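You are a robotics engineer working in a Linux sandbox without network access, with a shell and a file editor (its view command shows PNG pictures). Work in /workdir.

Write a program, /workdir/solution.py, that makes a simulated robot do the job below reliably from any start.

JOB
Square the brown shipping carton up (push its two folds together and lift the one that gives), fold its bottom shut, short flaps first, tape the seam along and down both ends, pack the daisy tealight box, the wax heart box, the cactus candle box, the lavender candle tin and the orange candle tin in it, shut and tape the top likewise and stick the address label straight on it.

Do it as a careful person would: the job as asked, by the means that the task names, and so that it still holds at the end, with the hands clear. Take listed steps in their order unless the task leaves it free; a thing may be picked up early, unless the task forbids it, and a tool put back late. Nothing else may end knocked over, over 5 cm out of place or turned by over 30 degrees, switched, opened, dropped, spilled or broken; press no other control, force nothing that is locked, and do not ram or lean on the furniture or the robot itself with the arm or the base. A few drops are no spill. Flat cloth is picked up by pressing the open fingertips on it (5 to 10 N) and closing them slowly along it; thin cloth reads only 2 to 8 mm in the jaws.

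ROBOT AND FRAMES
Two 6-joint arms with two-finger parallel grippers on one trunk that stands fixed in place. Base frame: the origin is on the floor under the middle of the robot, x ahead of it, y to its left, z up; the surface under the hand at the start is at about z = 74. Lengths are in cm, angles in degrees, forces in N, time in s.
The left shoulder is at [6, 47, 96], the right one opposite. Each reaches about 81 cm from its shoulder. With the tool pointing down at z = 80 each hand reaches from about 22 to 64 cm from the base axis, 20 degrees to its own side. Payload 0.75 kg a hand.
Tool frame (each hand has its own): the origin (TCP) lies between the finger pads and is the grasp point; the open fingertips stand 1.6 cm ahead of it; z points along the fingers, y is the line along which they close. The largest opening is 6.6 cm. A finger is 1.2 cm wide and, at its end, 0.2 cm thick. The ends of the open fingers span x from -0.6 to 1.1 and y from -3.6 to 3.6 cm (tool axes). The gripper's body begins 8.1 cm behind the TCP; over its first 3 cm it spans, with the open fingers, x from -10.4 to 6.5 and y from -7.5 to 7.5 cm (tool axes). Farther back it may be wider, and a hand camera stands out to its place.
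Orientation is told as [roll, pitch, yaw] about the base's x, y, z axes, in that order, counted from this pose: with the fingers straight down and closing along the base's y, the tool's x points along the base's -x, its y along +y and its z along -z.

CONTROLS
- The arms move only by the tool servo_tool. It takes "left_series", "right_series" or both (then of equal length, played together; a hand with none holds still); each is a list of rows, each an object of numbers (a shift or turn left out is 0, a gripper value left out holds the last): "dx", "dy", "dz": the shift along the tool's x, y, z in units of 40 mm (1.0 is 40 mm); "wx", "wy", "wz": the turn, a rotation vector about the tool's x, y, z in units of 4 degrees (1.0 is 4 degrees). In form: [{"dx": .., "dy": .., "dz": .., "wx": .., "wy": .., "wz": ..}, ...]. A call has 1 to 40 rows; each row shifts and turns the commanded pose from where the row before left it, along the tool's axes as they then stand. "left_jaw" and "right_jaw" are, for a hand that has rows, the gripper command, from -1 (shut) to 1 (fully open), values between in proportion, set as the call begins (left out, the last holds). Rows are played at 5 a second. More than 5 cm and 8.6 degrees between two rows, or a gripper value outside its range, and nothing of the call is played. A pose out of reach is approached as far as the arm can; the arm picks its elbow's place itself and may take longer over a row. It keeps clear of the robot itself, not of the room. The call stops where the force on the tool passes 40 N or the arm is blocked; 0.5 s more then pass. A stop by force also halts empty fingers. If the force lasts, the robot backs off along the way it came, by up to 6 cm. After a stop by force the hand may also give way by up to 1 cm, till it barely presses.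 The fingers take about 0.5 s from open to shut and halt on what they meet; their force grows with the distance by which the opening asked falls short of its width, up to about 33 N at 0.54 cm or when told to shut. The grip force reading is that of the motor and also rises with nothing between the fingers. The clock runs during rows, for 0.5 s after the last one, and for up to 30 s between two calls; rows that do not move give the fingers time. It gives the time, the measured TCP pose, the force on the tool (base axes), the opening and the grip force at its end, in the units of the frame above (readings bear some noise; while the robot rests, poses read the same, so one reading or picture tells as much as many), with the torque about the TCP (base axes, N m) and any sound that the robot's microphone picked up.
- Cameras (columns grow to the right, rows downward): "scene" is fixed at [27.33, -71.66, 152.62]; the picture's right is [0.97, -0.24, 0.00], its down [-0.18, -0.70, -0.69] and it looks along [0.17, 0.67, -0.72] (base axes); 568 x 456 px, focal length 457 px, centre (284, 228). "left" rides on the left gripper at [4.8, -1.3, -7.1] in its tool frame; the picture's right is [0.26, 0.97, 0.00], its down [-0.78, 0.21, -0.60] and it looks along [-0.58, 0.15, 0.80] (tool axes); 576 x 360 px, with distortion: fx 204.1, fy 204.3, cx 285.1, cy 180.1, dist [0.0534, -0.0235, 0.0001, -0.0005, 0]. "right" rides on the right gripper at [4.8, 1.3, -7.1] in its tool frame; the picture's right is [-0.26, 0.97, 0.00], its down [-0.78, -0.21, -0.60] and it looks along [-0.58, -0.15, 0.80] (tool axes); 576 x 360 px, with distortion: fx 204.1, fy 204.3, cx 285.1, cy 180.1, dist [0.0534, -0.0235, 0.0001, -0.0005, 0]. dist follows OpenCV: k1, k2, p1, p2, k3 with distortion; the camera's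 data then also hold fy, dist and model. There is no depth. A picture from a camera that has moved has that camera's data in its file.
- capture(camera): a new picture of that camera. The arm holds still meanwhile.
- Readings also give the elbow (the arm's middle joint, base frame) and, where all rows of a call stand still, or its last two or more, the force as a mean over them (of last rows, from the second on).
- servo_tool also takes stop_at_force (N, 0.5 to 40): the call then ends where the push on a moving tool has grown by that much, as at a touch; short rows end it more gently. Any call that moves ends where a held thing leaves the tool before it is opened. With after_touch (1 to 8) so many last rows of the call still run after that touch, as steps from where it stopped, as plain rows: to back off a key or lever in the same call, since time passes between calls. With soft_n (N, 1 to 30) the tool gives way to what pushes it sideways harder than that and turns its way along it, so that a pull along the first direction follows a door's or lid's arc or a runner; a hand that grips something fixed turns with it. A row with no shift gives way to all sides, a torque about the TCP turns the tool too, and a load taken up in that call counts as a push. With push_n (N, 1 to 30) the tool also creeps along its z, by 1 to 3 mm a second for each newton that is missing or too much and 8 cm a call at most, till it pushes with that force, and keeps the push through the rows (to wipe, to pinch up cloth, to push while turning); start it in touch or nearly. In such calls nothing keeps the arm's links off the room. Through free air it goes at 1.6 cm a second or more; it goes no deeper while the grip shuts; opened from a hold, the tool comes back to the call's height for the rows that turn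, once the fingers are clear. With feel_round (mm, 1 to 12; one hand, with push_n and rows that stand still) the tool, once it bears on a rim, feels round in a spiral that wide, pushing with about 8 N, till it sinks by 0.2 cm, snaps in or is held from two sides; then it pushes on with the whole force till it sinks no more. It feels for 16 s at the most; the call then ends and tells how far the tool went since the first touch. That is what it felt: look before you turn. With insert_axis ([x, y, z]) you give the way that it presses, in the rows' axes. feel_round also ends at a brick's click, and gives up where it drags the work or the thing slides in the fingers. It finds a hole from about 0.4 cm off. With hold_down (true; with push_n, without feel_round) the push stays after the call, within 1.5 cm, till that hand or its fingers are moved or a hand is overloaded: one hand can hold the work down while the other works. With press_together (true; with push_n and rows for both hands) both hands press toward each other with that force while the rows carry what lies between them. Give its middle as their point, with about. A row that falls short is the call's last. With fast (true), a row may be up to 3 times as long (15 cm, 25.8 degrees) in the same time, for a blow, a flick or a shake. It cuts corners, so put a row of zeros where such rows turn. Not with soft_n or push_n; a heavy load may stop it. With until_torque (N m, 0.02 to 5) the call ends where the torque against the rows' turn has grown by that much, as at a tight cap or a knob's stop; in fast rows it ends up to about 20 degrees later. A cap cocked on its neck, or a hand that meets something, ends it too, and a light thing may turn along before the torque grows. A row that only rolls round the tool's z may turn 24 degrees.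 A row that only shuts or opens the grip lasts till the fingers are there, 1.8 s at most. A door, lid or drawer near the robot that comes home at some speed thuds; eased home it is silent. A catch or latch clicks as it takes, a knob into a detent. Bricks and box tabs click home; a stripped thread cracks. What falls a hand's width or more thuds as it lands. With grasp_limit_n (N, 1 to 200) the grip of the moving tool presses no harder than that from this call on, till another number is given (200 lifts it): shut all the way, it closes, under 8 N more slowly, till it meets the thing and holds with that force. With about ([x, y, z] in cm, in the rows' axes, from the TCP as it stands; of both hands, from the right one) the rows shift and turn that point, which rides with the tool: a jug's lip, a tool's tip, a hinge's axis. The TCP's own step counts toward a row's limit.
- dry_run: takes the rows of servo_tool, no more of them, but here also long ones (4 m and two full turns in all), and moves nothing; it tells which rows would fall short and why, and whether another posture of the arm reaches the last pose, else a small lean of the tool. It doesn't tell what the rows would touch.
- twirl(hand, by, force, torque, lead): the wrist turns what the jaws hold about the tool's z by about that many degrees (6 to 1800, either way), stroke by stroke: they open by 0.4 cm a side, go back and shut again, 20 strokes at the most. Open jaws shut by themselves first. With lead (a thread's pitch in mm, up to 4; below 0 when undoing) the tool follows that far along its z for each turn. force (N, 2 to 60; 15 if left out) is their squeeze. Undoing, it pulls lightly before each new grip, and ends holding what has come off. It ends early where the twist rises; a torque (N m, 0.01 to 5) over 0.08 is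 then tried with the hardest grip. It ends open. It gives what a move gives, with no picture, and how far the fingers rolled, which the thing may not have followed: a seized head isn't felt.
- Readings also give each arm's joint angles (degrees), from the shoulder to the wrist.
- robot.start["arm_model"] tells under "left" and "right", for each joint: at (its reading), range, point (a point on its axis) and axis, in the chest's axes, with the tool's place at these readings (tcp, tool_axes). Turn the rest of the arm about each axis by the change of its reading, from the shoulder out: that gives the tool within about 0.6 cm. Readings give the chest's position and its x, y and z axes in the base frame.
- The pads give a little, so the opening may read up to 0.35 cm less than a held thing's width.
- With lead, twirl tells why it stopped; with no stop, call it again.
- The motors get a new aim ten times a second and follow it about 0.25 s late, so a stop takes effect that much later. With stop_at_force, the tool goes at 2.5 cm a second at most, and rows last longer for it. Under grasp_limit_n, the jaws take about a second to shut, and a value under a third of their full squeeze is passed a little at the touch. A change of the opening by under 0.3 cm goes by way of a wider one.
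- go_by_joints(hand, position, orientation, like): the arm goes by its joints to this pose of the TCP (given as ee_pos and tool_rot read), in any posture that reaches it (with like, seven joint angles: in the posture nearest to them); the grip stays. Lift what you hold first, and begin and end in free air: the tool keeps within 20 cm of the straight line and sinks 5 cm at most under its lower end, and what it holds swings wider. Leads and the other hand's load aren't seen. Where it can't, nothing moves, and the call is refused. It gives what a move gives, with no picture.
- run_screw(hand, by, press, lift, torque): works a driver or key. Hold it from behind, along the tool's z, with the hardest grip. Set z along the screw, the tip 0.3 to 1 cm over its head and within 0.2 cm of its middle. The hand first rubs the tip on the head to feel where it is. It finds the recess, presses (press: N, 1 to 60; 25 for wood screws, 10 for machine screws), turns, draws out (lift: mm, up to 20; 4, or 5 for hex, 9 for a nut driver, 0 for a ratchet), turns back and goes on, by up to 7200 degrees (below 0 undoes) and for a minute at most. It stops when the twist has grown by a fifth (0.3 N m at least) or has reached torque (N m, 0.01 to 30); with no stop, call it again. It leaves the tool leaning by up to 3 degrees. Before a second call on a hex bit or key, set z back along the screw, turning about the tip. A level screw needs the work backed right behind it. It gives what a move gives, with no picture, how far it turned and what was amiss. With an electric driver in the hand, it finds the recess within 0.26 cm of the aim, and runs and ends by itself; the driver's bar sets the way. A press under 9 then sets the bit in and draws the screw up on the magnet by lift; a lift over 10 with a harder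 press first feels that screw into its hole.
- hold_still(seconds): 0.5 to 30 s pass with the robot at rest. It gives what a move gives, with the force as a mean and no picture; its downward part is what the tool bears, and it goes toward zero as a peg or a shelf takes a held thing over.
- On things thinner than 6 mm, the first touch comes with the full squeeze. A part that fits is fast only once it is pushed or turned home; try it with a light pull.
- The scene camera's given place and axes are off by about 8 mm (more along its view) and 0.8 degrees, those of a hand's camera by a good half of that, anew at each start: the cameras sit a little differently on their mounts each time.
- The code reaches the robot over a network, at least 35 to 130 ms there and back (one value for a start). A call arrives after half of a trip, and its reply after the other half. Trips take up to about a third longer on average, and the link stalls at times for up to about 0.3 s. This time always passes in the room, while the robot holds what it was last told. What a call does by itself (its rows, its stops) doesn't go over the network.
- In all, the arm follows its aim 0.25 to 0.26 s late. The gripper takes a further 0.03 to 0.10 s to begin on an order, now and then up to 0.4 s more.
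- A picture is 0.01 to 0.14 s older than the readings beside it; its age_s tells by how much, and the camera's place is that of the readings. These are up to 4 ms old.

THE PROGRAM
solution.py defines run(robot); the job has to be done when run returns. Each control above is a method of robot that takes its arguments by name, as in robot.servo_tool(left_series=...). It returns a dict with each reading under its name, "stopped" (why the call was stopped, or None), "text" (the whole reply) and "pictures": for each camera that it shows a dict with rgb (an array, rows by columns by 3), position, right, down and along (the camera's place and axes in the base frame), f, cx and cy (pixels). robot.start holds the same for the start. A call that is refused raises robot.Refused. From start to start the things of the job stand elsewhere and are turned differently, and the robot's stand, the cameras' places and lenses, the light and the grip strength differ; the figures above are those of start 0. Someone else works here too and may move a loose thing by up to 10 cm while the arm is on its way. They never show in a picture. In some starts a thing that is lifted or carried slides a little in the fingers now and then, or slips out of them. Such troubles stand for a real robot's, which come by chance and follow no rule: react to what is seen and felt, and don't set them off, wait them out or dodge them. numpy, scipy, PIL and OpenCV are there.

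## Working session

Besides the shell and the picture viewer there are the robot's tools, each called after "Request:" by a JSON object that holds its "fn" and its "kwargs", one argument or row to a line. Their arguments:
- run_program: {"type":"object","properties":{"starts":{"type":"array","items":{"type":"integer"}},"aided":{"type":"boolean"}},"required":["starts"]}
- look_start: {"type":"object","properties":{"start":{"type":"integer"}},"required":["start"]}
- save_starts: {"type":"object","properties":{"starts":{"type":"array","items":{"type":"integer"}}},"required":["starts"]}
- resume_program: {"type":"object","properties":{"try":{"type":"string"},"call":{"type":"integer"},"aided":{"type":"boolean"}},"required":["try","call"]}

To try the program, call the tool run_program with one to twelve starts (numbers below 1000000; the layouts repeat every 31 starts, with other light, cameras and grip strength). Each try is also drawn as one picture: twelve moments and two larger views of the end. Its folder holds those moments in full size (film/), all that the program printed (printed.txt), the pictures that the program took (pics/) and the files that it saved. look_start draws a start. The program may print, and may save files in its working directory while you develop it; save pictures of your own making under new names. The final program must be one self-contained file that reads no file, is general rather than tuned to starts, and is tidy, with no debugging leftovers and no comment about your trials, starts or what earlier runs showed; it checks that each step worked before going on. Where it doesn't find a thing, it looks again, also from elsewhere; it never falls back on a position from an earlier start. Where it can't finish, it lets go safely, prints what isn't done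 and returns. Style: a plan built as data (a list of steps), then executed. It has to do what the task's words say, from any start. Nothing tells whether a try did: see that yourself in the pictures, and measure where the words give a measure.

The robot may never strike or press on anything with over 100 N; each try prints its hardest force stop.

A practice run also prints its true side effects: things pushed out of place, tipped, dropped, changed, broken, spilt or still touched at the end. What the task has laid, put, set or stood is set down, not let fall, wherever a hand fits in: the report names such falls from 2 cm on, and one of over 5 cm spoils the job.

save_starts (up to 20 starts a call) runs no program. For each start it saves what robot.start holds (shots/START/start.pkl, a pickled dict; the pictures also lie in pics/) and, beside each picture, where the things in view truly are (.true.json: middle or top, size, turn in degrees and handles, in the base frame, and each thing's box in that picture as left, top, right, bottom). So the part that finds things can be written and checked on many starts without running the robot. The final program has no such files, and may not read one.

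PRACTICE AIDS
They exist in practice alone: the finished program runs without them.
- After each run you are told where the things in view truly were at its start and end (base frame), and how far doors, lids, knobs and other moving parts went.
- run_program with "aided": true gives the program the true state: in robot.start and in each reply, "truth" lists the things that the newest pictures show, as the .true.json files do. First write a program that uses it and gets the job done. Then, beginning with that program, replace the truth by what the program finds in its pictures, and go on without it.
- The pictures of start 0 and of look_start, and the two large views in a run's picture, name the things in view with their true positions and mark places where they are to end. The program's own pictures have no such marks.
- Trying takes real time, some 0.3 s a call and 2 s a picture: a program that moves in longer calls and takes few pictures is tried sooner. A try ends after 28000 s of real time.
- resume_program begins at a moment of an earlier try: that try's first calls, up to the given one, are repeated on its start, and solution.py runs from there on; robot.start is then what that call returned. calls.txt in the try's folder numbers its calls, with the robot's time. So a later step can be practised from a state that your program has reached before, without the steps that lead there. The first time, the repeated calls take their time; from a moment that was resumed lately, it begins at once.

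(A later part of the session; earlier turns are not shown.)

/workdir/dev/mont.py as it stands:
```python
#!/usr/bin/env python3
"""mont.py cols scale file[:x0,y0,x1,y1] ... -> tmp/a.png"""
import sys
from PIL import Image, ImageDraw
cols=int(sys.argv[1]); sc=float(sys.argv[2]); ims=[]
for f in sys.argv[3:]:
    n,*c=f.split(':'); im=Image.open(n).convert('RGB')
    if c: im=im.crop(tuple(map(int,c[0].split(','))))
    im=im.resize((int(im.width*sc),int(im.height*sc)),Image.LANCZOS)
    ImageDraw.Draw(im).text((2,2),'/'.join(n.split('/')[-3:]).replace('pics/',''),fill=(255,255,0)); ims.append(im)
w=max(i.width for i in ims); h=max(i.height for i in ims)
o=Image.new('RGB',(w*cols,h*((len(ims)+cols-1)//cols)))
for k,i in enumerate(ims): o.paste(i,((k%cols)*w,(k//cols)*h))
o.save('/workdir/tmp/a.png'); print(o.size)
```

Request:
{"fn": "run_program", "kwargs": {
  "starts": [23],
  "aided": true
}}

```text
start 23: the program ran to its end; ended at 49 s after 41 calls; force stops 0; side effects: none; picture: runs/005_start23/film.png
truly, at the start (base frame, cm): brown shipping carton middle [33.6, -16.0, 74.2], turned -75.0 degrees; daisy tealight box middle [36.7, 13.6, 75.2], turned 92.0 degrees; brown shipping carton inside top [29.3, -17.1, 82.8], turned -75.0 degrees; wax heart box middle [29.1, 18.8, 75.3], turned -86.0 degrees; cactus candle box middle [30.8, 4.1, 76.0], turned 165.0 degrees; lavender candle tin middle [39.9, 4.4, 75.9], turned 172.0 degrees; orange candle tin middle [51.8, 20.1, 75.9], turned 46.0 degrees; address label middle [49.1, 7.5, 81.5], turned -90.0 degrees; brown shipping carton back top flap middle [47.2, -29.9, 75.2], turned to 0.0 degrees (shut 90.0, open 0.0); brown shipping carton back wall middle [38.1, -32.3, 75.2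], turned to 178.0 degrees (shut 90.0, open 0.0); brown shipping carton back bottom flap middle [29.1, -34.8, 75.2], turned to 0.0 degrees (shut 90.0, open 0.0); brown shipping carton front top flap middle [42.7, -13.5, 74.2], turned to 0.0 degrees (shut 90.0, open 0.0); brown shipping carton left top flap middle [41.4, -10.2, 74.9], turned to 0.0 degrees (shut 90.0, open 0.0); label feeder middle [51.7, 7.5, 77.7], turned -90.0 degrees; red tape gun middle [43.0, -54.8, 76.9], turned -12.0 degrees; brown shipping carton left wall middle [32.7, -12.6, 74.9], turned to 2.0 degrees (shut 90.0, open 0.0)
truly, at the end (base frame, cm): brown shipping carton middle [33.6, -16.0, 74.2], turned -75.0 degrees; daisy tealight box middle [36.7, 13.6, 75.2], turned 92.0 degrees; wax heart box middle [29.1, 18.8, 75.3], turned -86.0 degrees; cactus candle box middle [30.8, 4.1, 76.0], turned 165.0 degrees; lavender candle tin middle [39.9, 4.4, 75.9], turned 172.0 degrees; orange candle tin middle [51.8, 20.1, 75.9], turned 46.0 degrees; address label middle [49.1, 7.5, 81.5], turned -90.0 degrees; red tape gun middle [43.0, -54.8, 76.9], turned -12.0 degrees; brown shipping carton right bottom flap middle [30.4, -38.1, 74.5], turned to -0.0 degrees (shut 90.0, open 0.0); brown shipping carton back wall middle [38.1, -32.3, 75.2], turned to 178.0 degrees (shut 90.0, open 0.0); brown shipping carton back bottom flap middle [29.1, -34.8, 75.2], turned to 0.0 degrees (shut 90.0, open 0.0); brown shipping carton right top flap middle [47.7, -33.3, 74.5], turned to -0.0 degrees (shut 90.0, open 0.0); brown shipping carton back top flap middle [47.2, -29.9, 75.2], turned to 0.0 degrees (shut 90.0, open 0.0); brown shipping carton front bottom flap middle [24.6, -18.4, 74.2], turned to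 0.0 degrees (shut 90.0, open 0.0); brown shipping carton front top flap middle [42.7, -13.5, 74.2], turned to 0.0 degrees (shut 90.0, open 0.0); brown shipping carton left wall middle [32.7, -12.6, 74.9], turned to 2.0 degrees (shut 90.0, open 0.0)
truly, parts that move: brown shipping carton back top flap turns from 90 (shut) to 0 (open) degrees: 0 at the start, 0 to 0 on the way, 0 at the end; brown shipping carton back wall turns from 90 (shut) to 0 (open) degrees: 178 at the start, 178 to 178 on the way, 178 at the end; brown shipping carton back bottom flap turns from 90 (shut) to 0 (open) degrees: 0 at the start, 0 to 0 on the way, 0 at the end; brown shipping carton front top flap turns from 90 (shut) to 0 (open) degrees: 0 at the start, 0 to 0 on the way, 0 at the end; brown shipping carton left top flap turns from 90 (shut) to 0 (open) degrees: 0 at the start, 0 to 0 on the way, 0 at the end; brown shipping carton left wall turns from 90 (shut) to 0 (open) degrees: 2 at the start, 2 to 2 on the way, 2 at the end; brown shipping carton right wall turns from 90 (shut) to 0 (open) degrees: 2 at the start, 2 to 2 on the way, 2 at the end; brown shipping carton right bottom flap turns from 90 (shut) to 0 (open) degrees: -0 at the start, -0 to -0 on the way, -0 at the end
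[ 46.7  -56.01  95.76] [ 4.49 16.3  15.64]
#4  r t=6.6 p=[ 46.66 -55.9   96.55] rpy=[ 4.8 15.4 15.6] err=[-0.04  0.11  0.79] aerr=[ 0.53 -0.79 -0.13] F=[1.7, -0.7, 3.5] w=6.61 
[ 58.22 -61.01  81.42] [ 7.48 25.91 16.72]
#8  r t=10.6 p=[ 55.67 -59.58  84.3 ] rpy=[ 8.3 24.9 17.1] err=[-2.55  1.43  1.8 ] aerr=[ 1.   -0.75  0.03] F=[16.7, -2.9, -1.9] w=6.61 
[ 58.22 -61.01  78.42] [ 7.48 25.91 16.72]
#12  r t=13.5 p=[ 55.43 -59.57  82.74] rpy=[ 8.5 25.3 17.2] err=[-2.79  1.44  0.24] aerr=[ 1.06 -0.31  0.04] F=[22.3, -4.1, -3.2] w=6.61 
[ 56.52 -58.37  82.14] [  1.92 -13.18 -75.78]
#16  r t=19.4 p=[ 54.31 -57.    85.15] rpy=[  5.  -13.3 -76.8] err=[-2.21  1.37  2.65] aerr=[ 0.6  -2.94 -0.31] F=[2.3, -1.1, 3.0] w=6.61 
[ 58.56 -59.2   81.98] [  -9.55   -8.33 -100.22]
#20  r t=23.2 p=[ 56.43 -57.75  85.08] rpy=[  -6.8   -7.2 -100.4] err=[-2.13  1.45  2.58] aerr=[ 0.62 -2.88  0.2 ] F=[2.2, 0.1, 2.9] w=6.61 
[ 57.15 -59.39  86.72] [-4.26 22.23 12.43]
#24  r t=29.4 p=[ 54.68 -58.14  89.27] rpy=[-4.3 19.3 12.1] err=[-2.47  1.25  2.55] aerr=[ 0.59 -2.87 -0.32] F=[2.4, -1.4, 3.7] w=6.61 
[ 56.13 -63.01  81.84] [-12.26  -5.59 106.39]
#28  r t=35.1 p=[ 53.94 -61.59  84.92] rpy=[-15.2  -5.3 106.7] err=[-2.19  1.42  2.42] aerr=[ 0.56 -2.89  0.04] F=[1.7, -1.0, 3.7] w=6.61 
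[ 58.48 -62.22  81.68] [  7.11  -9.47 130.38]
#32  r t=38.9 p=[ 56.13 -60.97  84.86] rpy=[  4.3  -8.  130.3] err=[-2.35  1.25  2.36] aerr=[ 0.68 -3.07 -0.5 ] F=[2.3, -0.5, 2.9] w=6.61 
[ 44.01 -53.3   89.76] [  4.49  16.3  105.64]
#36  r t=43.1 p=[ 41.31 -51.84  91.63] rpy=[  1.1  16.5 104.3] err=[-2.7   1.46  1.87] aerr=[ 0.65 -3.2  -0.38] F=[0.6, 0.0, 4.3] w=6.61 
[ 40.33 -51.65  81.81] [-6.48 21.47 11.83]
#40  r t=48.4 p=[ 38.35 -50.2   84.31] rpy=[-6.3 18.2 12.1] err=[-1.98  1.45  1.81] aerr=[ 0.84 -3.17  0.21] F=[1.8, 0.9, 4.7] w=6.61
```

```bash
cd /workdir/runs/005_start23/pics; ls *.png; F=($(ls 0*_right.png)); ../../../dev/mont.py 3 2.2 ${F[2]}:150,20,420,220 ${F[3]}:150,20,420,220 ${F[4]}:150,20,420,220 ${F[5]}:150,20,420,220 ${F[6]}:150,20,420,220 ${F[7]}:150,20,420,220 ${F[8]}:150,20,420,220 ${F[1]}:150,20,420,220  ${F[10]}:150,20,420,220
```

```text
000_left.png
000_right.png
000_scene.png
006_right.png
010_right.png
015_right.png
020_right.png
024_right.png
030_right.png
035_right.png
039_right.png
044_right.png
049_right.png
(1782, 1320)
```

View /workdir/tmp/a.png

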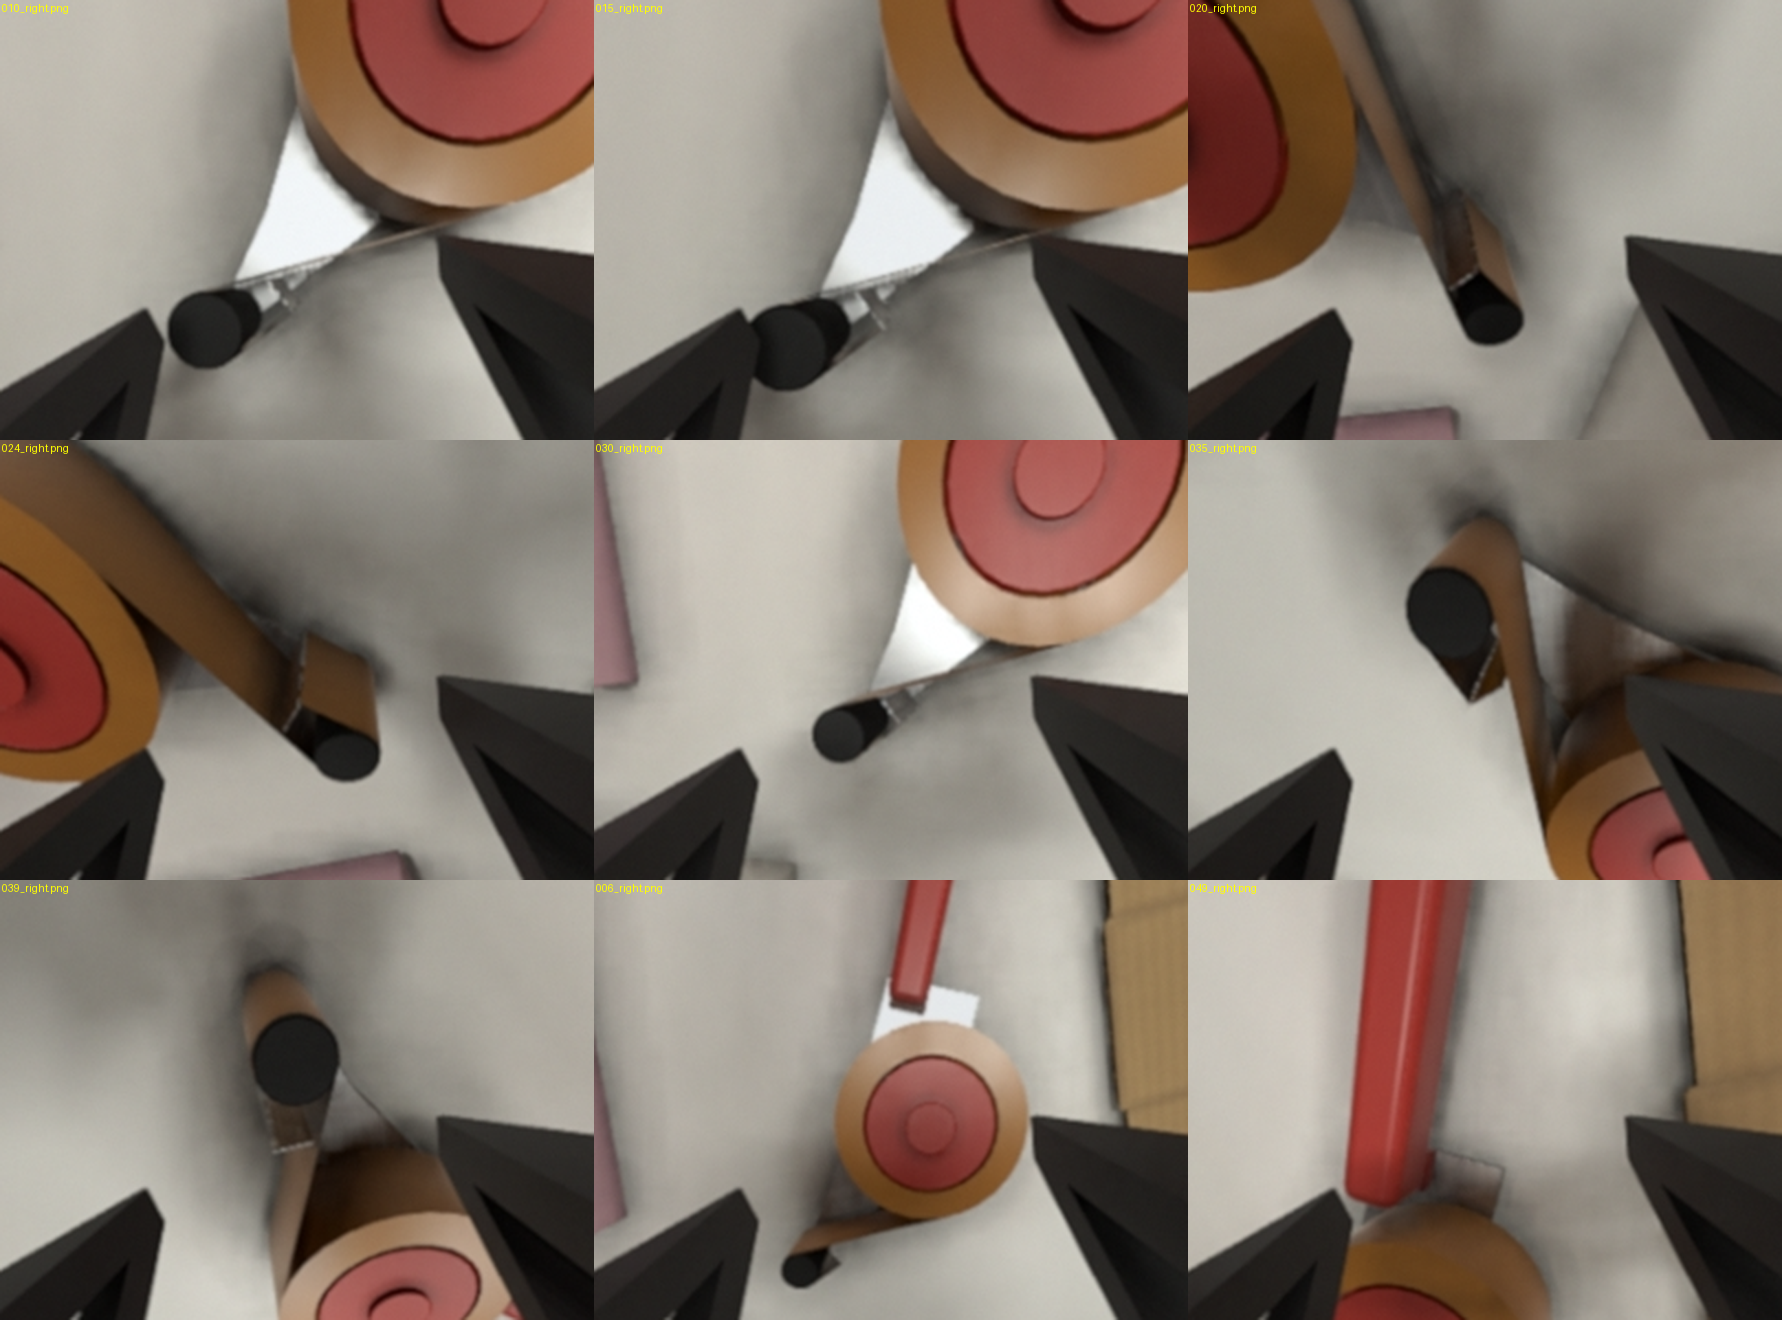

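```bash
cd /workdir; cat > dev/camu.py <<'E'
import numpy as np, json, cv2
from scipy.spatial.transform import Rotation as Rot
from scipy.optimize import least_squares
np.set_printoptions(precision=2, suppress=True, linewidth=160)
class Cam:
    def __init__(s,d):
        s.p=np.array(d['position'],float); M=np.c_[d['right'],d['down'],d['along']]
        u,_,vt=np.linalg.svd(M); s.R=u@vt
        s.f=d['f']; s.fy=d.get('fy',d['f']); s.cx=d['cx']; s.cy=d['cy']; s.dist=np.array(d.get('dist',[0]*5),float)
    def moved(s,x):
        import copy; c=copy.copy(s); c.p=s.p+x[:3]; c.R=Rot.from_rotvec(np.radians(x[3:6])).as_matrix()@s.R; return c
    def proj(s,P):
        Q=(np.asarray(P,float)-s.p)@s.R; x=Q[...,0]/Q[...,2]; y=Q[...,1]/Q[...,2]
        k1,k2,p1,p2,k3=s.dist; r2=np.minimum(x*x+y*y,3.2); g=1+k1*r2+k2*r2**2+k3*r2**3
        return np.stack([s.f*(x*g+2*p1*x*y+p2*(r2+2*x*x))+s.cx, s.fy*(y*g+p1*(r2+2*y*y)+2*p2*x*y)+s.cy],-1)
    def ray(s,uv):
        K=np.array([[s.f,0,s.cx],[0,s.fy,s.cy],[0,0,1]])
        n=cv2.undistortPoints(np.asarray(uv,float).reshape(-1,1,2),K,s.dist).reshape(-1,2)
        return np.c_[n,np.ones(len(n))]@s.R.T
    def on_z(s,uv,z):
        r=s.ray(uv); return s.p+r*((z-s.p[2])/r[:,2])[:,None]
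def corners(t):
    c=np.array(t['centre']); h=np.array(t['size'])/2; R=Rot.from_euler('z',t['yaw'],degrees=True).as_matrix()
    return c+np.array([[a,b,d] for a in(-1,1) for b in(-1,1) for d in(-1,1)])*h@R.T
def shape(t):
    if 'tin' in t['name']:
        a=np.linspace(0,6.283,40); return np.array(t['centre'])+np.array([[2.7*np.cos(x),2.7*np.sin(x),z] for x in a for z in(-1.9,1.9)])
    return corners(t)
def true_cam(cam,things,W=576,H=360):
    T=[t for t in things if 'box' in t and 'size' in t and 'centre' in t and t.get('tilt')==0 and not any(k in t['name'] for k in('gun','carton','feeder'))]
    T=[t for t in T if t['box'][0]>0 and t['box'][1]>0 and t['box'][2]<W and t['box'][3]<H]
    def res(x):
        c=cam.moved(x); r=[]
        for t in T:
            u=c.proj(shape(t)); r+=list(np.r_[u.min(0),u.max(0)]-t['box'])
        return np.r_[r,x[:3]*.2,x[3:]*.05]
    o=least_squares(res,np.zeros(6)); return o.x,len(T),np.sqrt(np.mean(o.fun[:-6]**2)) if T else 0
def rectify(cam,img,z,x0,x1,y0,y1,ppc):
    X,Y=np.meshgrid(np.arange(x0,x1,1/ppc),np.arange(y1,y0,-1/ppc))
    u=cam.proj(np.stack([X,Y,X*0+z],-1)).astype(np.float32)-0.5
    return cv2.remap(img,u[...,0],u[...,1],cv2.INTER_CUBIC)
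E
cat > tmp/t1.py <<'E'
import sys; sys.path.insert(0,'dev')
from camu import *
import pickle
for cam in ['left','scene']:
  for i in range(31 if cam=='left' else 8):
    c=Cam(json.load(open(f'shots/{i}/pics/000_{cam}.json'))); th=json.load(open(f'shots/{i}/pics/000_{cam}.true.json'))['things']
    x,n,r=true_cam(c,th,576,360 if cam=='left' else 456)
    s=pickle.load(open(f'shots/{i}/start.pkl','rb')); p=np.array(s['left_ee_pos'])
    dp=Rot.from_rotvec(np.radians(x[3:])).apply(p-c.p)+c.p+x[:3]-p
    if n>=4: print(i,cam,x,n,round(r,2),'tcp',dp, s['left_ee_pos'])
E
python3 tmp/t1.py
```

```text
0 left [0.24 0.03 0.11 0.7  0.46 0.53] 4 0.39 tcp [0.17 0.16 0.09] [39.31, 14.23, 97.39]
1 left [ 1.07 -6.14  1.08 13.76  0.61  1.29] 4 5.24 tcp [ 0.95 -4.38  1.55] [37.03, 19.49, 99.45]
2 left [ 0.1   0.66 -0.14  0.74  0.77 -1.68] 5 0.58 tcp [ 0.04  0.61 -0.19] [32.8, 13.37, 100.93]
3 left [-0.75  0.25  0.91 -0.85 -0.09 -2.31] 6 0.52 tcp [-0.69 -0.05  0.89] [32.5, 26.3, 107.24]
4 left [ 0.63  0.9   0.1   0.16 -1.84 -1.83] 5 3.61 tcp [0.9  0.76 0.26] [35.6, 21.94, 100.3]
5 left [-2.33  5.11 -2.41 -7.02 -5.85 -2.19] 5 9.11 tcp [-1.59  4.07 -2.  ] [39.75, 20.82, 101.74]
6 left [ 2.75  1.16  1.31 -0.77  3.64  1.23] 4 7.25 tcp [2.26 1.16 1.01] [37.55, 18.42, 100.79]
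7 left [-0.93 -0.17  0.55 -0.81 -0.98 -1.14] 4 0.37 tcp [-0.78 -0.36  0.61] [38.6, 16.16, 98.59]
8 left [-1.12 -2.65 -0.8   2.21 -6.05  1.12] 6 0.54 tcp [-0.43 -2.29 -0.21] [31.22, 16.79, 108.09]
10 left [ 0.5   0.12  0.14 -1.74  2.14 -1.41] 5 0.55 tcp [ 0.26 -0.21 -0.08] [38.79, 25.53, 100.76]
11 left [ 0.25 -7.    1.34  7.89  0.06  3.42] 5 3.47 tcp [ 0.13 -5.75  1.6 ] [36.09, 21.14, 103.7]
12 left [ -5.21 -14.36  -0.54  16.74  -4.65   3.56] 4 7.43 tcp [ -4.82 -12.12   0.56] [36.95, 25.39, 107.25]
14 left [ 0.17 -0.05  0.97  0.88  2.84 -3.69] 6 0.4 tcp [-0.1  -0.24  0.76] [33.72, 10.9, 104.65]
15 left [-0.21 -5.85  2.42  9.75 -0.26  2.33] 5 5.55 tcp [-0.26 -4.48  2.77] [35.43, 22.31, 101.4]
16 left [ 2.56 -0.    0.91  0.85  4.27 -1.59] 5 1.35 tcp [ 2.07 -0.03  0.57] [35.75, 21.73, 103.52]
17 left [-0.16 -5.18  1.24 11.82 -0.67 -0.11] 5 4.8 tcp [-0.08 -3.78  1.72] [37.63, 18.34, 101.71]
18 left [-0.07  1.42  0.92 -3.73  3.01  1.36] 6 1.47 tcp [-0.48  1.06  0.61] [31.92, 15.31, 101.49]
19 left [ 1.    0.68 -0.02  1.63  1.24 -4.27] 6 0.46 tcp [ 0.94  0.53 -0.09] [31.81, 15.59, 103.87]
20 left [ 1.07 -0.35 -0.29  1.52  0.3   0.15] 6 0.47 tcp [ 1.03 -0.15 -0.28] [28.18, 6.84, 105.05]
21 left [ 2.09 -1.96  1.92  4.86  2.36  1.83] 4 7.5 tcp [ 1.75 -1.21  1.89] [33.45, 11.72, 99.18]
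22 left [ 0.58 -0.79  0.01  1.61  2.21  1.98] 6 0.43 tcp [ 0.25 -0.42 -0.13] [34.18, 24.16, 107.2]
23 left [ 0.18  0.72  0.88 -0.3   0.09 -3.89] 5 0.5 tcp [0.25 0.36 0.87] [34.09, 9.71, 103.74]
24 left [ 0.05  0.58  1.76 -0.24  2.1  -5.43] 6 0.75 tcp [-0.11  0.1   1.58] [30.94, 17.24, 107.13]
25 left [-0.33 -0.1  -0.41 -0.05 -3.64  1.08] 5 0.62 tcp [ 0.09 -0.01 -0.09] [37.99, 17.53, 98.39]
27 left [-0.57  0.2   0.47 -3.12  1.19  1.09] 4 1.56 tcp [-0.74 -0.1   0.3 ] [38.72, 22.4, 100.8]
28 left [-0.27 -0.54 -1.01  2.6  -3.3   1.71] 5 0.65 tcp [ 0.08 -0.08 -0.66] [32.24, 14.69, 106.31]
29 left [ 0.81 -0.21  0.93 -1.13  1.41 -2.08] 6 0.35 tcp [ 0.68 -0.53  0.79] [31.49, 16.27, 107.51]
0 scene [ 2.77  0.16  1.71 -0.46  2.15  0.29] 6 2.3 tcp [ 0.25 -0.23  0.63] [39.31, 14.23, 97.39]
1 scene [-8.22  7.61 -4.3  -5.05 -3.92  0.08] 6 2.33 tcp [-4.08  2.36 -0.34] [37.03, 19.49, 99.45]
2 scene [-0.03  0.83  0.49 -0.25 -0.19  1.1 ] 6 0.78 tcp [-1.8   0.77  0.07] [32.8, 13.37, 100.93]
3 scene [ 3.79 -4.46 -2.33  1.25  3.37 -0.27] 6 2.63 tcp [ 1.21 -3.36 -0.6 ] [32.5, 26.3, 107.24]
4 scene [ 4.64  2.19  7.24 -3.89  3.94  0.51] 6 2.33 tcp [-0.12 -1.71  1.13] [35.6, 21.94, 100.3]
5 scene [ 4.1   0.23  0.46 -0.89  1.87  0.77] 6 2.98 tcp [ 1.3  -0.51 -0.99] [39.75, 20.82, 101.74]
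6 scene [ -5.84  24.23   3.1  -14.21   1.15   0.93] 6 13.96 tcp [-6.45 11.69  9.33] [37.55, 18.42, 100.79]
7 scene [-0.84 -0.22  3.02 -1.36  0.64 -1.44] 6 1.55 tcp [ 1.16 -1.5   0.57] [38.6, 16.16, 98.59]
```

```bash
cd /workdir; cat > tmp/t2.py <<'E'
import sys; sys.path.insert(0,'dev')
from camu import *
def grid(im,x0,y1,ppc,step=2):
    H,W=im.shape[:2]; o=im.copy()
    for x in range(int(np.ceil(x0)),int(x0+W/ppc)+1):
        if x%step==0: u=int((x-x0)*ppc); cv2.line(o,(u,0),(u,H),(255,255,0),1); cv2.putText(im,str(x),(u+2,12),0,.4,(0,0,255)); cv2.putText(o,str(x),(u+2,12),0,.4,(0,0,255))
    for y in range(int(y1-H/ppc),int(y1)+1):
        if y%step==0: v=int((y1-y)*ppc); cv2.line(o,(0,v),(W,v),(255,255,0),1); cv2.putText(im,str(y),(2,v-2),0,.4,(0,0,255)); cv2.putText(o,str(y),(2,v-2),0,.4,(0,0,255))
    return cv2.addWeighted(im,.75,o,.25,0)
if __name__=='__main__':
  out=[]
  for n,z in(('044',79.3),('006',79.3)):
    f=f'runs/005_start23/pics/{n}_right'
    c=Cam(json.load(open(f+'.json'))); im=cv2.imread(f+'.png')
    out.append(grid(rectify(c,im,z,24,62,-64,-45,40),24,-45,40))
  cv2.imwrite('tmp/a.png',np.vstack(out))
E
python3 tmp/t2.py
```

```text
(no output)
```

View /workdir/tmp/a.png

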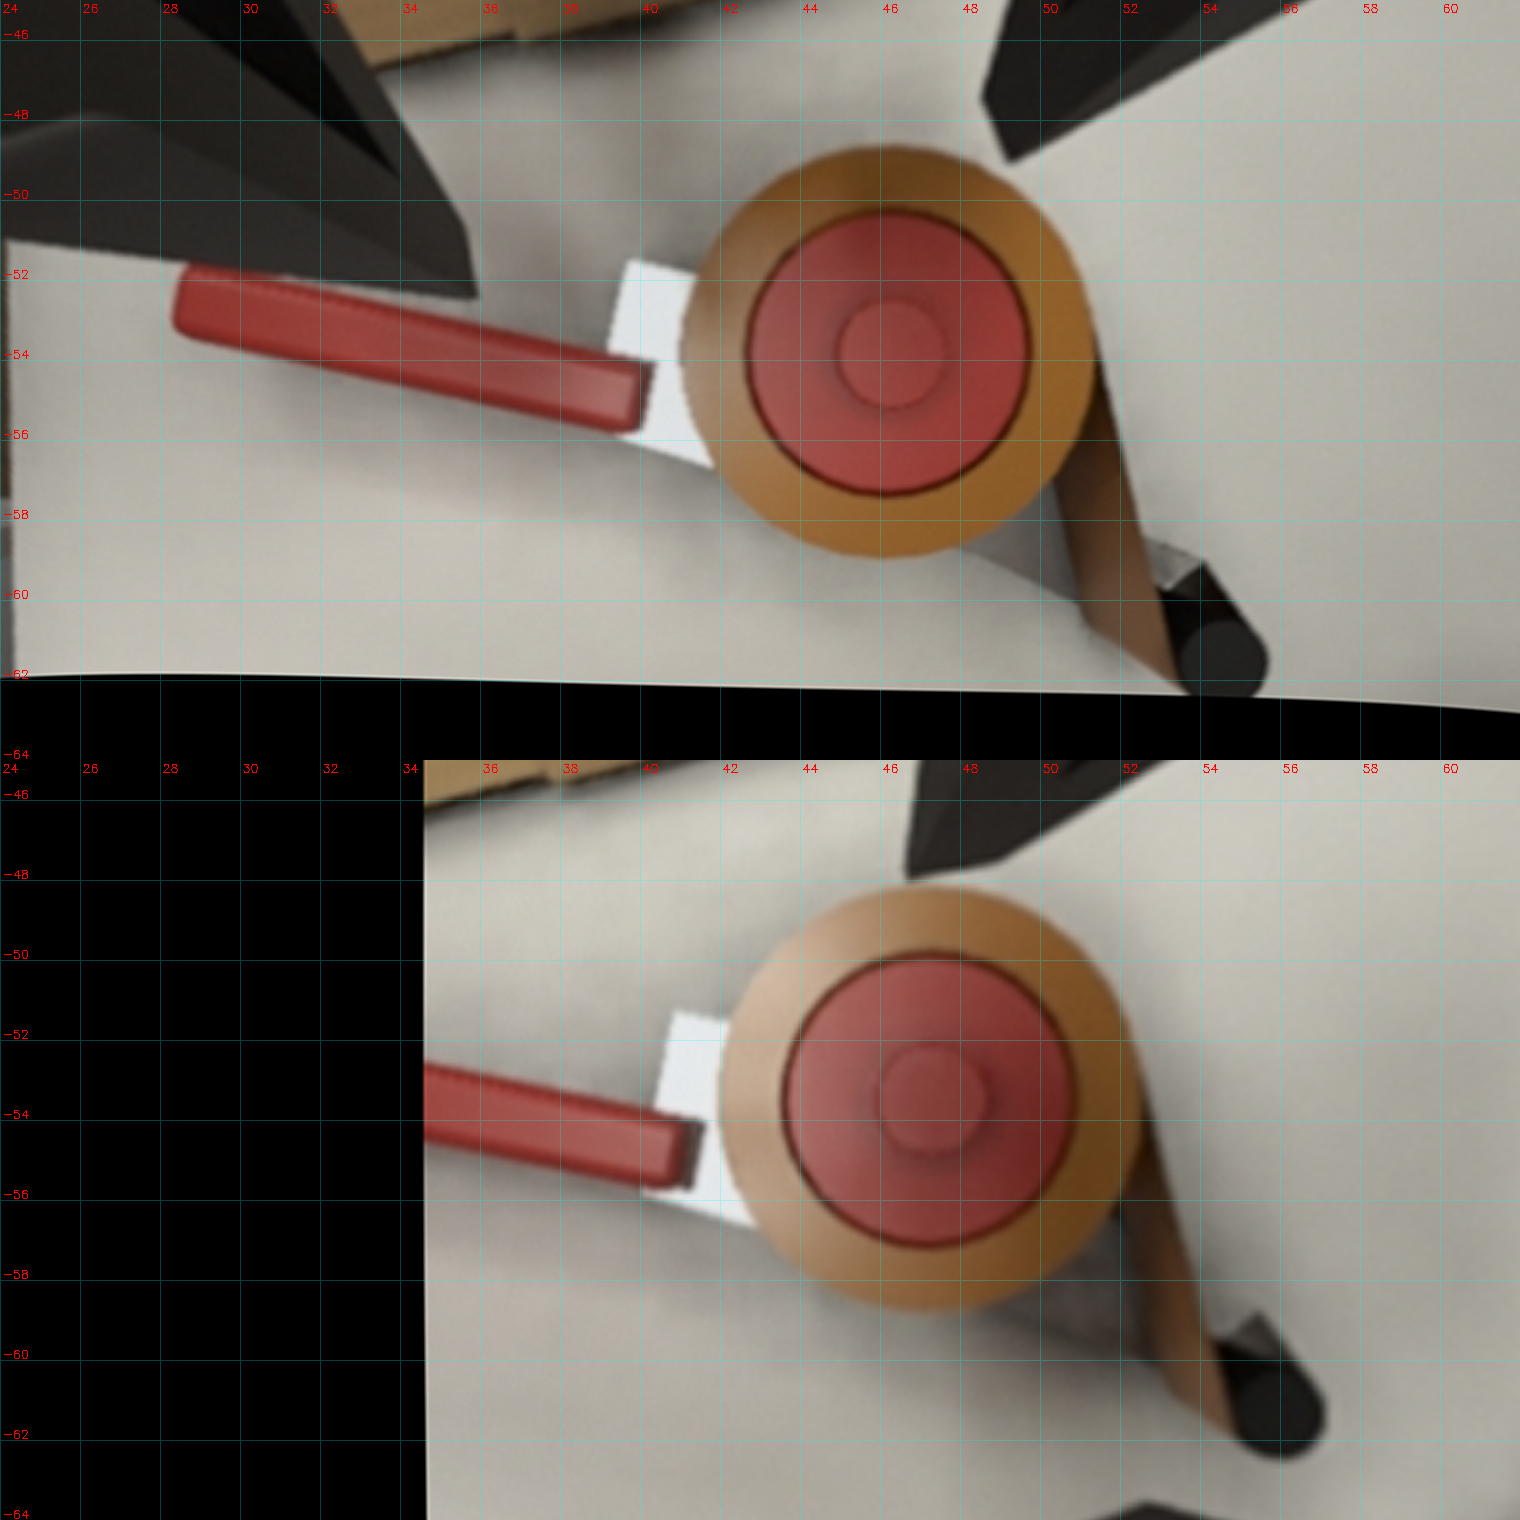

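```bash
cd /workdir
cat > dev/core.py <<'E'
import numpy as np, time, json
from scipy.spatial.transform import Rotation as Rot
np.set_printoptions(precision=2, suppress=True, linewidth=200)
R0 = np.diag([-1., 1., -1.]); HANDS=('left','right'); UP=np.array([0,0,1.])
def V(*a): return np.array(a, float)
def unit(a): a=np.asarray(a,float); return a/np.linalg.norm(a)
def rpy(r, p, y): return Rot.from_euler('xyz', [r, p, y], degrees=True).as_matrix() @ R0
def to_rpy(R): return Rot.from_matrix(R @ R0).as_euler('xyz', degrees=True)
def rot(axis, deg): return Rot.from_rotvec(unit(axis) * np.radians(deg)).as_matrix()
def rvec(R): return np.degrees(Rot.from_matrix(R).as_rotvec())
def sind(a): return np.sin(np.radians(a))
def cosd(a): return np.cos(np.radians(a))
def frame(z, y):
    z=unit(z); y=unit(y-z*(z@y)); return np.c_[np.cross(y,z),y,z]
def tip(p,R,off=(0,0,1.6)): return (np.asarray(p,float)-R@V(*off),R)
SH={'left':V(6,47,96),'right':V(6,-47,96)}; SG={'left':-1,'right':1}
L1,L2,L3,KINK=30.59,30.0,20.0,11.3
def fk(h,q):
    """q: six angles as read"""
    s=SG[h]; Ra=rot(UP,s*q[0]); Y=V(0,1,0)
    e=SH[h]+Ra@rot(Y,q[1]+KINK)@V(0,0,L1); Rf=Ra@rot(Y,q[1]+q[2]); w=e+Rf@V(0,0,L2)
    R=Rf@rot(UP,s*q[3])@rot(Y,q[4])@rot(UP,s*q[5]); return w+R@V(0,0,L3),R
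def ik(h,p,R,flip=False):
    s=SG[h]; w=p-R[:,2]*L3-SH[h]; d=np.linalg.norm(w); a=np.degrees(np.arctan2(w[1],w[0]))
    b=np.degrees(np.arccos(np.clip((d*d-L1*L1-L2*L2)/(2*L1*L2),-1,1)))
    q2=np.degrees(np.arctan2(np.hypot(w[0],w[1]),w[2])-np.arctan2(L2*sind(b),L1+L2*cosd(b)))-KINK; q3=b+KINK
    M=(rot(UP,a)@rot((0,1,0),q2+q3)).T@R
    q5=np.degrees(np.arccos(np.clip(M[2,2],-1,1))); f=-1 if flip else 1
    q4=np.degrees(np.arctan2(f*M[1,2],f*M[0,2])); q6=np.degrees(np.arctan2(f*M[2,1],-f*M[2,0]))
    return V(s*a,q2,q3,s*q4,f*q5,s*q6),d
def blend(A,B,t):
    return A[0]+(B[0]-A[0])*t, A[1]@Rot.from_rotvec(Rot.from_matrix(A[1].T@B[1]).as_rotvec()*t).as_matrix()
def log(*a):
    with open('log.txt','a') as f: print(*a,file=f)
class Bot:
    def __init__(s, robot, n0=0, cmds=None):
        s.r = robot; s.last = robot.start; s.n = n0; s.T={}; s.hist={}
        s.cmd = {h: s.pose(h) for h in HANDS}
        if cmds:
            import pickle; s.cmd,s.T=pickle.load(open(cmds+'/cmds.pkl','rb'))[n0]
        s.took(robot.start,0)
    def took(s,r,k=1):
        import pickle
        s.last=r; s.n+=k
        for t in r.get('truth') or []: s.T[t['name'].replace('brown shipping ','').replace('carton ','')]=dict(t,n=s.n)
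        s.hist[s.n]=(dict(s.cmd),dict(s.T)); pickle.dump(s.hist,open('cmds.pkl','wb'))
        with open('rec.pkl','ab') as f: pickle.dump((s.n,dict(s.cmd),{k:v for k,v in r.items() if k!='pictures'}),f)
        return r
    def pose(s, h): return V(*s.last[h + '_ee_pos']), rpy(*s.last[h + '_tool_rot'])
    def q(s,h): return np.delete(V(*s.last[h+'_joint angles']),2)
    def show(s, tag='', hs=HANDS):
        for h in hs:
            p, R = s.pose(h); c, Rc = s.cmd[h]
            log(f"#{s.n} {tag} {h[0]} t={s.last['clock']} tip={p+R[:,2]*1.6} err={p-c} aerr={rvec(R@Rc.T).round(1)} F={s.last[h+'_force']} M={s.last[h+'_moment']} w={s.last[h+'_grip_width']} q={s.q(h).round().astype(int)}")
    def rows(s, h, poses):
        p, R = s.cmd[h]; out = []
        for q, Q in poses:
            d = R.T @ (q - p) / 4; w = rvec(R.T @ Q) / 4
            out.append(dict(zip(('dx', 'dy', 'dz', 'wx', 'wy', 'wz'), map(float, np.r_[d, w])))); p, R = q, Q
        return out
    def play(s, left=None, right=None, **kw):
        n = len(left or right)
        for h, P in (('left', left), ('right', right)):
            if P:
                d=max(ik(h,*x)[1] for x in P)
                if d>59: log('REACH',h,d)
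        for i in range(0, n, 40):
            a = {}
            for h, P in (('left', left), ('right', right)):
                if P: a[h + '_series'] = s.rows(h, P[i:i + 40]); s.cmd[h] = P[i:i + 40][-1]
            s.took(s.r.servo_tool(**a, **kw))
            extra=[l for l in s.last['text'].split('\n') if not l.startswith(('left_','right_','clock','chest','left joints','right joints','truth'))]
            if extra: log('  TEXT',s.n,[e[:400] for e in extra])
            if s.last['stopped']:
                log('STOP', s.last['stopped'])
                for h, P in (('left', left), ('right', right)):
                    if P: s.cmd[h] = s.pose(h)
                break
        return s.last
    def path(s, left=None, right=None, v=3., w=7., hold=0, **kw):
        W={h:[s.cmd[h]]+list(t) for h,t in (('left', left), ('right', right)) if t is not None}
        P={h:[] for h in W}
        for i in range(len(next(iter(W.values())))-1):
            n=1
            for h,x in W.items():
                n=max(n,int(np.ceil(np.linalg.norm(x[i+1][0]-x[i][0])/v)),int(np.ceil(np.linalg.norm(rvec(x[i][1].T@x[i+1][1]))/w)))
            for h,x in W.items(): P[h]+=[blend(x[i],x[i+1],k/n) for k in range(1,n+1)]
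        for h in P: P[h]+=[P[h][-1]]*hold
        return s.play(**P,**kw)
    def move(s,left=None,right=None,**kw): return s.path(left and [left],right and [right],**kw)
    def shift(s,left=None,right=None,**kw):
        return s.move(**{h:(s.cmd[h][0]+V(*d),s.cmd[h][1]) for h,d in(('left',left),('right',right)) if d is not None},**kw)
    def jaw(s,left=None,right=None,hold=2,**kw):
        a={}
        for h,w in(('left',left),('right',right)):
            if w is not None: a[h]=s.cmd[h]; a[h+'_jaw']=float(np.clip(w/3.3-1,-1,1))
        return s.move(**a,hold=hold,**kw)
    def cap(s, c):
        import cv2
        s.took(s.r.capture(camera=c)); p=s.last['pictures'][c]
        cv2.imwrite(f'c{s.n:03d}_{c[0]}.png',p['rgb'][...,::-1]); json.dump({k:(v.tolist() if hasattr(v,'tolist') else v) for k,v in p.items() if k!='rgb'},open(f'c{s.n:03d}_{c[0]}.json','w'))
        return p
    def carton(s,tag=''):
        T={k:t for k,t in s.T.items() if t['n']==s.n}; o=f'#{s.n} {tag} t={s.last["clock"]}'
        for k in('carton','red tape gun'):
            if k in T: t=T[k]; o+=f" {k[-6:]} {t['centre']} yaw {t['yaw']} tilt {t['tilt']} {t.get('handles','')}"
        for k in('left wall','right wall','back wall'):
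            if k in T: o+=f" | {k[0]}W {T[k]['centre']} {T[k]['now']}"
        o+=' |'
        for e in('bottom','top'):
            for k in('left','right','front','back'):
                if f'{k} {e} flap' in T: o+=f" {k[0]}{e[0].upper()} {T[f'{k} {e} flap']['now']:.0f}"
        log(o)
E
cat > tmp/t3.py <<'E'
import sys; sys.path.insert(0,'dev')
from core import *
import pickle
for i in range(3):
  s=pickle.load(open(f'shots/{i}/start.pkl','rb'))
  for h in HANDS:
    q=np.delete(V(*s[h+'_joint angles']),2); p,R=fk(h,q)
    print(p-s[h+'_ee_pos'],to_rpy(R)-s[h+'_tool_rot'],ik(h,V(*s[h+'_ee_pos']),rpy(*s[h+'_tool_rot']))[0]-q)
print(ik('right',V(55.67,-59.58,84.3),rpy(8.3,24.9,17.1)),ik('right',V(58.22,-61.01,86.42),rpy(7.48,25.91,16.72)))
E
python3 tmp/t3.py
cat > dev/e1.py <<'E'
def run(robot):
    b=Bot(robot); t=b.T['carton']; u=-V(cosd(t['yaw']),sind(t['yaw']),0); v=np.cross(u,UP); c=V(*t['centre'][:2],74)
    A=c+12*u; C=c-29*u
    RL=lambda a: frame(-UP*cosd(a)-u*sind(a), v)
    RR=lambda a: frame(-UP*cosd(a)+u*sind(a), -v)
    b.move(left=tip(A+2*u+12*UP,RL(15)),right=tip(C-2*u+12*UP,RR(20)),left_jaw=.6,right_jaw=.6); b.show()
    b.shift((0,0,-10),(0,0,-10),v=2); b.show()
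    for k in range(4):
        b.shift((0,0,-.7),(0,0,-.7),v=.5); b.show('down')
    b.cap('scene'); b.cap('left'); b.cap('right'); b.carton()
    for k in range(4):
        b.shift(-u*.6,u*.6,v=.5); b.show('push'); b.carton()
    b.cap('scene'); b.carton()
    def at(a):
        s=17*(1-cosd(a)); f=a/90
        return tip(A-u*(.4+.6*s)+UP*(-.4+3*f**3),RL(15+38*f)), tip(C+u*(.4+.4*s+1*f*cosd(a))+UP*(17-2*f)*sind(a),RR(20+20*f))
    for a0 in range(0,100,10):
        P=[at(a) for a in np.linspace(a0,a0+10,6)[1:]]
        b.play([p[0] for p in P],[p[1] for p in P]); b.show(str(a0+10)); 
        if a0%30==0: b.cap('scene')
        b.carton()
    b.cap('left'); b.cap('right')
    b.shift(u*0,-u*6+UP*3,v=1); b.cap('scene'); b.carton()
    b.shift(u*0,UP*6); b.carton()
    b.took(robot.hold_still(seconds=5)); b.cap('scene'); b.carton()
E
cat dev/core.py dev/e1.py > solution.py
```

```text
[ 0.01 -0.02 -0.06] [-0.01  0.04 -0.08] [ 0.   -0.07 -0.01 -0.04  0.06  0.09]
[ 0.06  0.04 -0.05] [ 0.05  0.03 -0.  ] [ 0.05 -0.14  0.12 -0.06  0.04  0.05]
[ 0.   -0.04 -0.07] [ 0.03  0.1  -0.1 ] [-0.02 -0.14  0.07 -0.04 -0.02  0.08]
[-0.01  0.04 -0.04] [ 0.11  0.01 -0.01] [-0.01 -0.   -0.07 -0.07  0.16 -0.01]
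[ 0.   -0.06 -0.05] [-0.05  0.04  0.  ] [-0.02 -0.09  0.04 -0.06  0.07 -0.02]
[-0.01  0.06 -0.04] [0.   0.12 0.1 ] [-0.04 -0.13  0.09 -0.08 -0.05  0.07]
(array([-12.43,  66.4 ,  24.11,  -5.06, 115.19, -28.8 ]), np.float64(60.211974741665585)) (array([-12.88,  71.22,  11.3 ,  -6.95, 123.6 , -30.38]), np.float64(63.38911308931405))
```

Request:
{"fn": "run_program", "kwargs": {
  "starts": [11],
  "aided": true
}}

```text
start 11: the program crashed; ended at 10 s after 9 calls; force stops 0; side effects: parcel gun is still touched; picture: runs/006_start11/film.png
truly, at the start (base frame, cm): brown shipping carton middle [41.7, -11.5, 74.2], turned -84.0 degrees; daisy tealight box middle [42.2, 21.9, 75.2], turned -75.0 degrees; brown shipping carton inside top [37.3, -11.9, 82.8], turned -84.0 degrees; wax heart box middle [33.7, 25.1, 75.3], turned -82.0 degrees; cactus candle box middle [31.8, 11.5, 76.0], turned -38.0 degrees; lavender candle tin middle [46.2, 9.4, 75.9], turned -85.0 degrees; orange candle tin middle [59.5, 24.9, 75.9], turned 122.0 degrees; address label middle [57.1, 12.1, 81.5], turned -80.0 degrees; brown shipping carton left bottom flap middle [32.4, -8.9, 74.9], turned to 0.0 degrees (shut 90.0, open 0.0); brown shipping carton front bottom flap middle [32.4, -12.4, 74.2], turned to 0.0 degrees (shut 90.0, open 0.0); brown shipping carton left wall middle [41.4, -8.0, 74.9], turned to 2.0 degrees (shut 90.0, open 0.0); brown shipping carton back bottom flap middle [34.0, -29.3, 75.2], turned to 0.0 degrees (shut 90.0, open 0.0); brown shipping carton left top flap middle [50.3, -7.1, 74.9], turned to 0.0 degrees (shut 90.0, open 0.0); label feeder middle [59.7, 12.6, 77.7], turned -80.0 degrees; brown shipping carton front top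 flap middle [51.1, -10.6, 74.2], turned to 0.0 degrees (shut 90.0, open 0.0); brown shipping carton back wall middle [43.4, -28.4, 75.2], turned to 178.0 degrees (shut 90.0, open 0.0)
truly, at the end (base frame, cm): brown shipping carton middle [41.7, -11.5, 74.2], turned -84.0 degrees; daisy tealight box middle [42.2, 21.9, 75.2], turned -75.0 degrees; brown shipping carton inside top [37.3, -11.9, 82.8], turned -84.0 degrees; wax heart box middle [33.7, 25.1, 75.3], turned -82.0 degrees; cactus candle box middle [31.8, 11.5, 76.0], turned -38.0 degrees; lavender candle tin middle [46.2, 9.4, 75.9], turned -85.0 degrees; address label middle [57.1, 12.1, 81.5], turned -80.0 degrees; brown shipping carton left wall middle [41.4, -8.0, 74.9], turned to 2.0 degrees (shut 90.0, open 0.0); red tape gun middle [47.3, -53.4, 77.2], turned 17.0 degrees; brown shipping carton right wall middle [43.7, -31.9, 74.5], turned to 2.0 degrees (shut 90.0, open 0.0); brown shipping carton left bottom flap middle [32.4, -8.9, 74.9], turned to 0.0 degrees (shut 90.0, open 0.0); brown shipping carton left top flap middle [50.3, -7.1, 74.9], turned to 0.0 degrees (shut 90.0, open 0.0); brown shipping carton back wall middle [43.4, -28.4, 75.2], turned to 178.0 degrees (shut 90.0, open 0.0); brown shipping carton right bottom flap middle [34.8, -32.8, 74.5], turned to -0.0 degrees (shut 90.0, open 0.0); brown shipping carton front bottom flap middle [32.4, -12.4, 74.2], turned to 0.0 degrees (shut 90.0, open 0.0); brown shipping carton back top flap middle [52.7, -27.5, 75.2], turned to 0.0 degrees (shut 90.0, open 0.0)
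truly, parts that move: brown shipping carton left bottom flap turns from 90 (shut) to 0 (open) degrees: 0 at the start, 0 to 0 on the way, 0 at the end; brown shipping carton front bottom flap turns from 90 (shut) to 0 (open) degrees: 0 at the start, 0 to 0 on the way, 0 at the end; brown shipping carton left wall turns from 90 (shut) to 0 (open) degrees: 2 at the start, 2 to 2 on the way, 2 at the end; brown shipping carton back bottom flap turns from 90 (shut) to 0 (open) degrees: 0 at the start, 0 to 0 on the way, 0 at the end; brown shipping carton left top flap turns from 90 (shut) to 0 (open) degrees: 0 at the start, 0 to 0 on the way, 0 at the end; brown shipping carton front top flap turns from 90 (shut) to 0 (open) degrees: 0 at the start, 0 to 0 on the way, 0 at the end; brown shipping carton back wall turns from 90 (shut) to 0 (open) degrees: 178 at the start, 178 to 178 on the way, 178 at the end; brown shipping carton back top flap turns from 90 (shut) to 0 (open) degrees: 0 at the start, 0 to 0 on the way, 0 at the end
Traceback (most recent call last):
  File "solution.py", line 123, in run
    b.cap('scene'); b.cap('left'); b.cap('right'); b.carton()
                                                   ~~~~~~~~^^
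  File "solution.py", line 104, in carton
    T={k:t for k,t in s.T.items() if t['n']==s.n}; o=f'#{s.n} {tag} t={s.last["clock"]}'
                                                                       ~~~~~~^^^^^^^^^
KeyError: 'clock'
```

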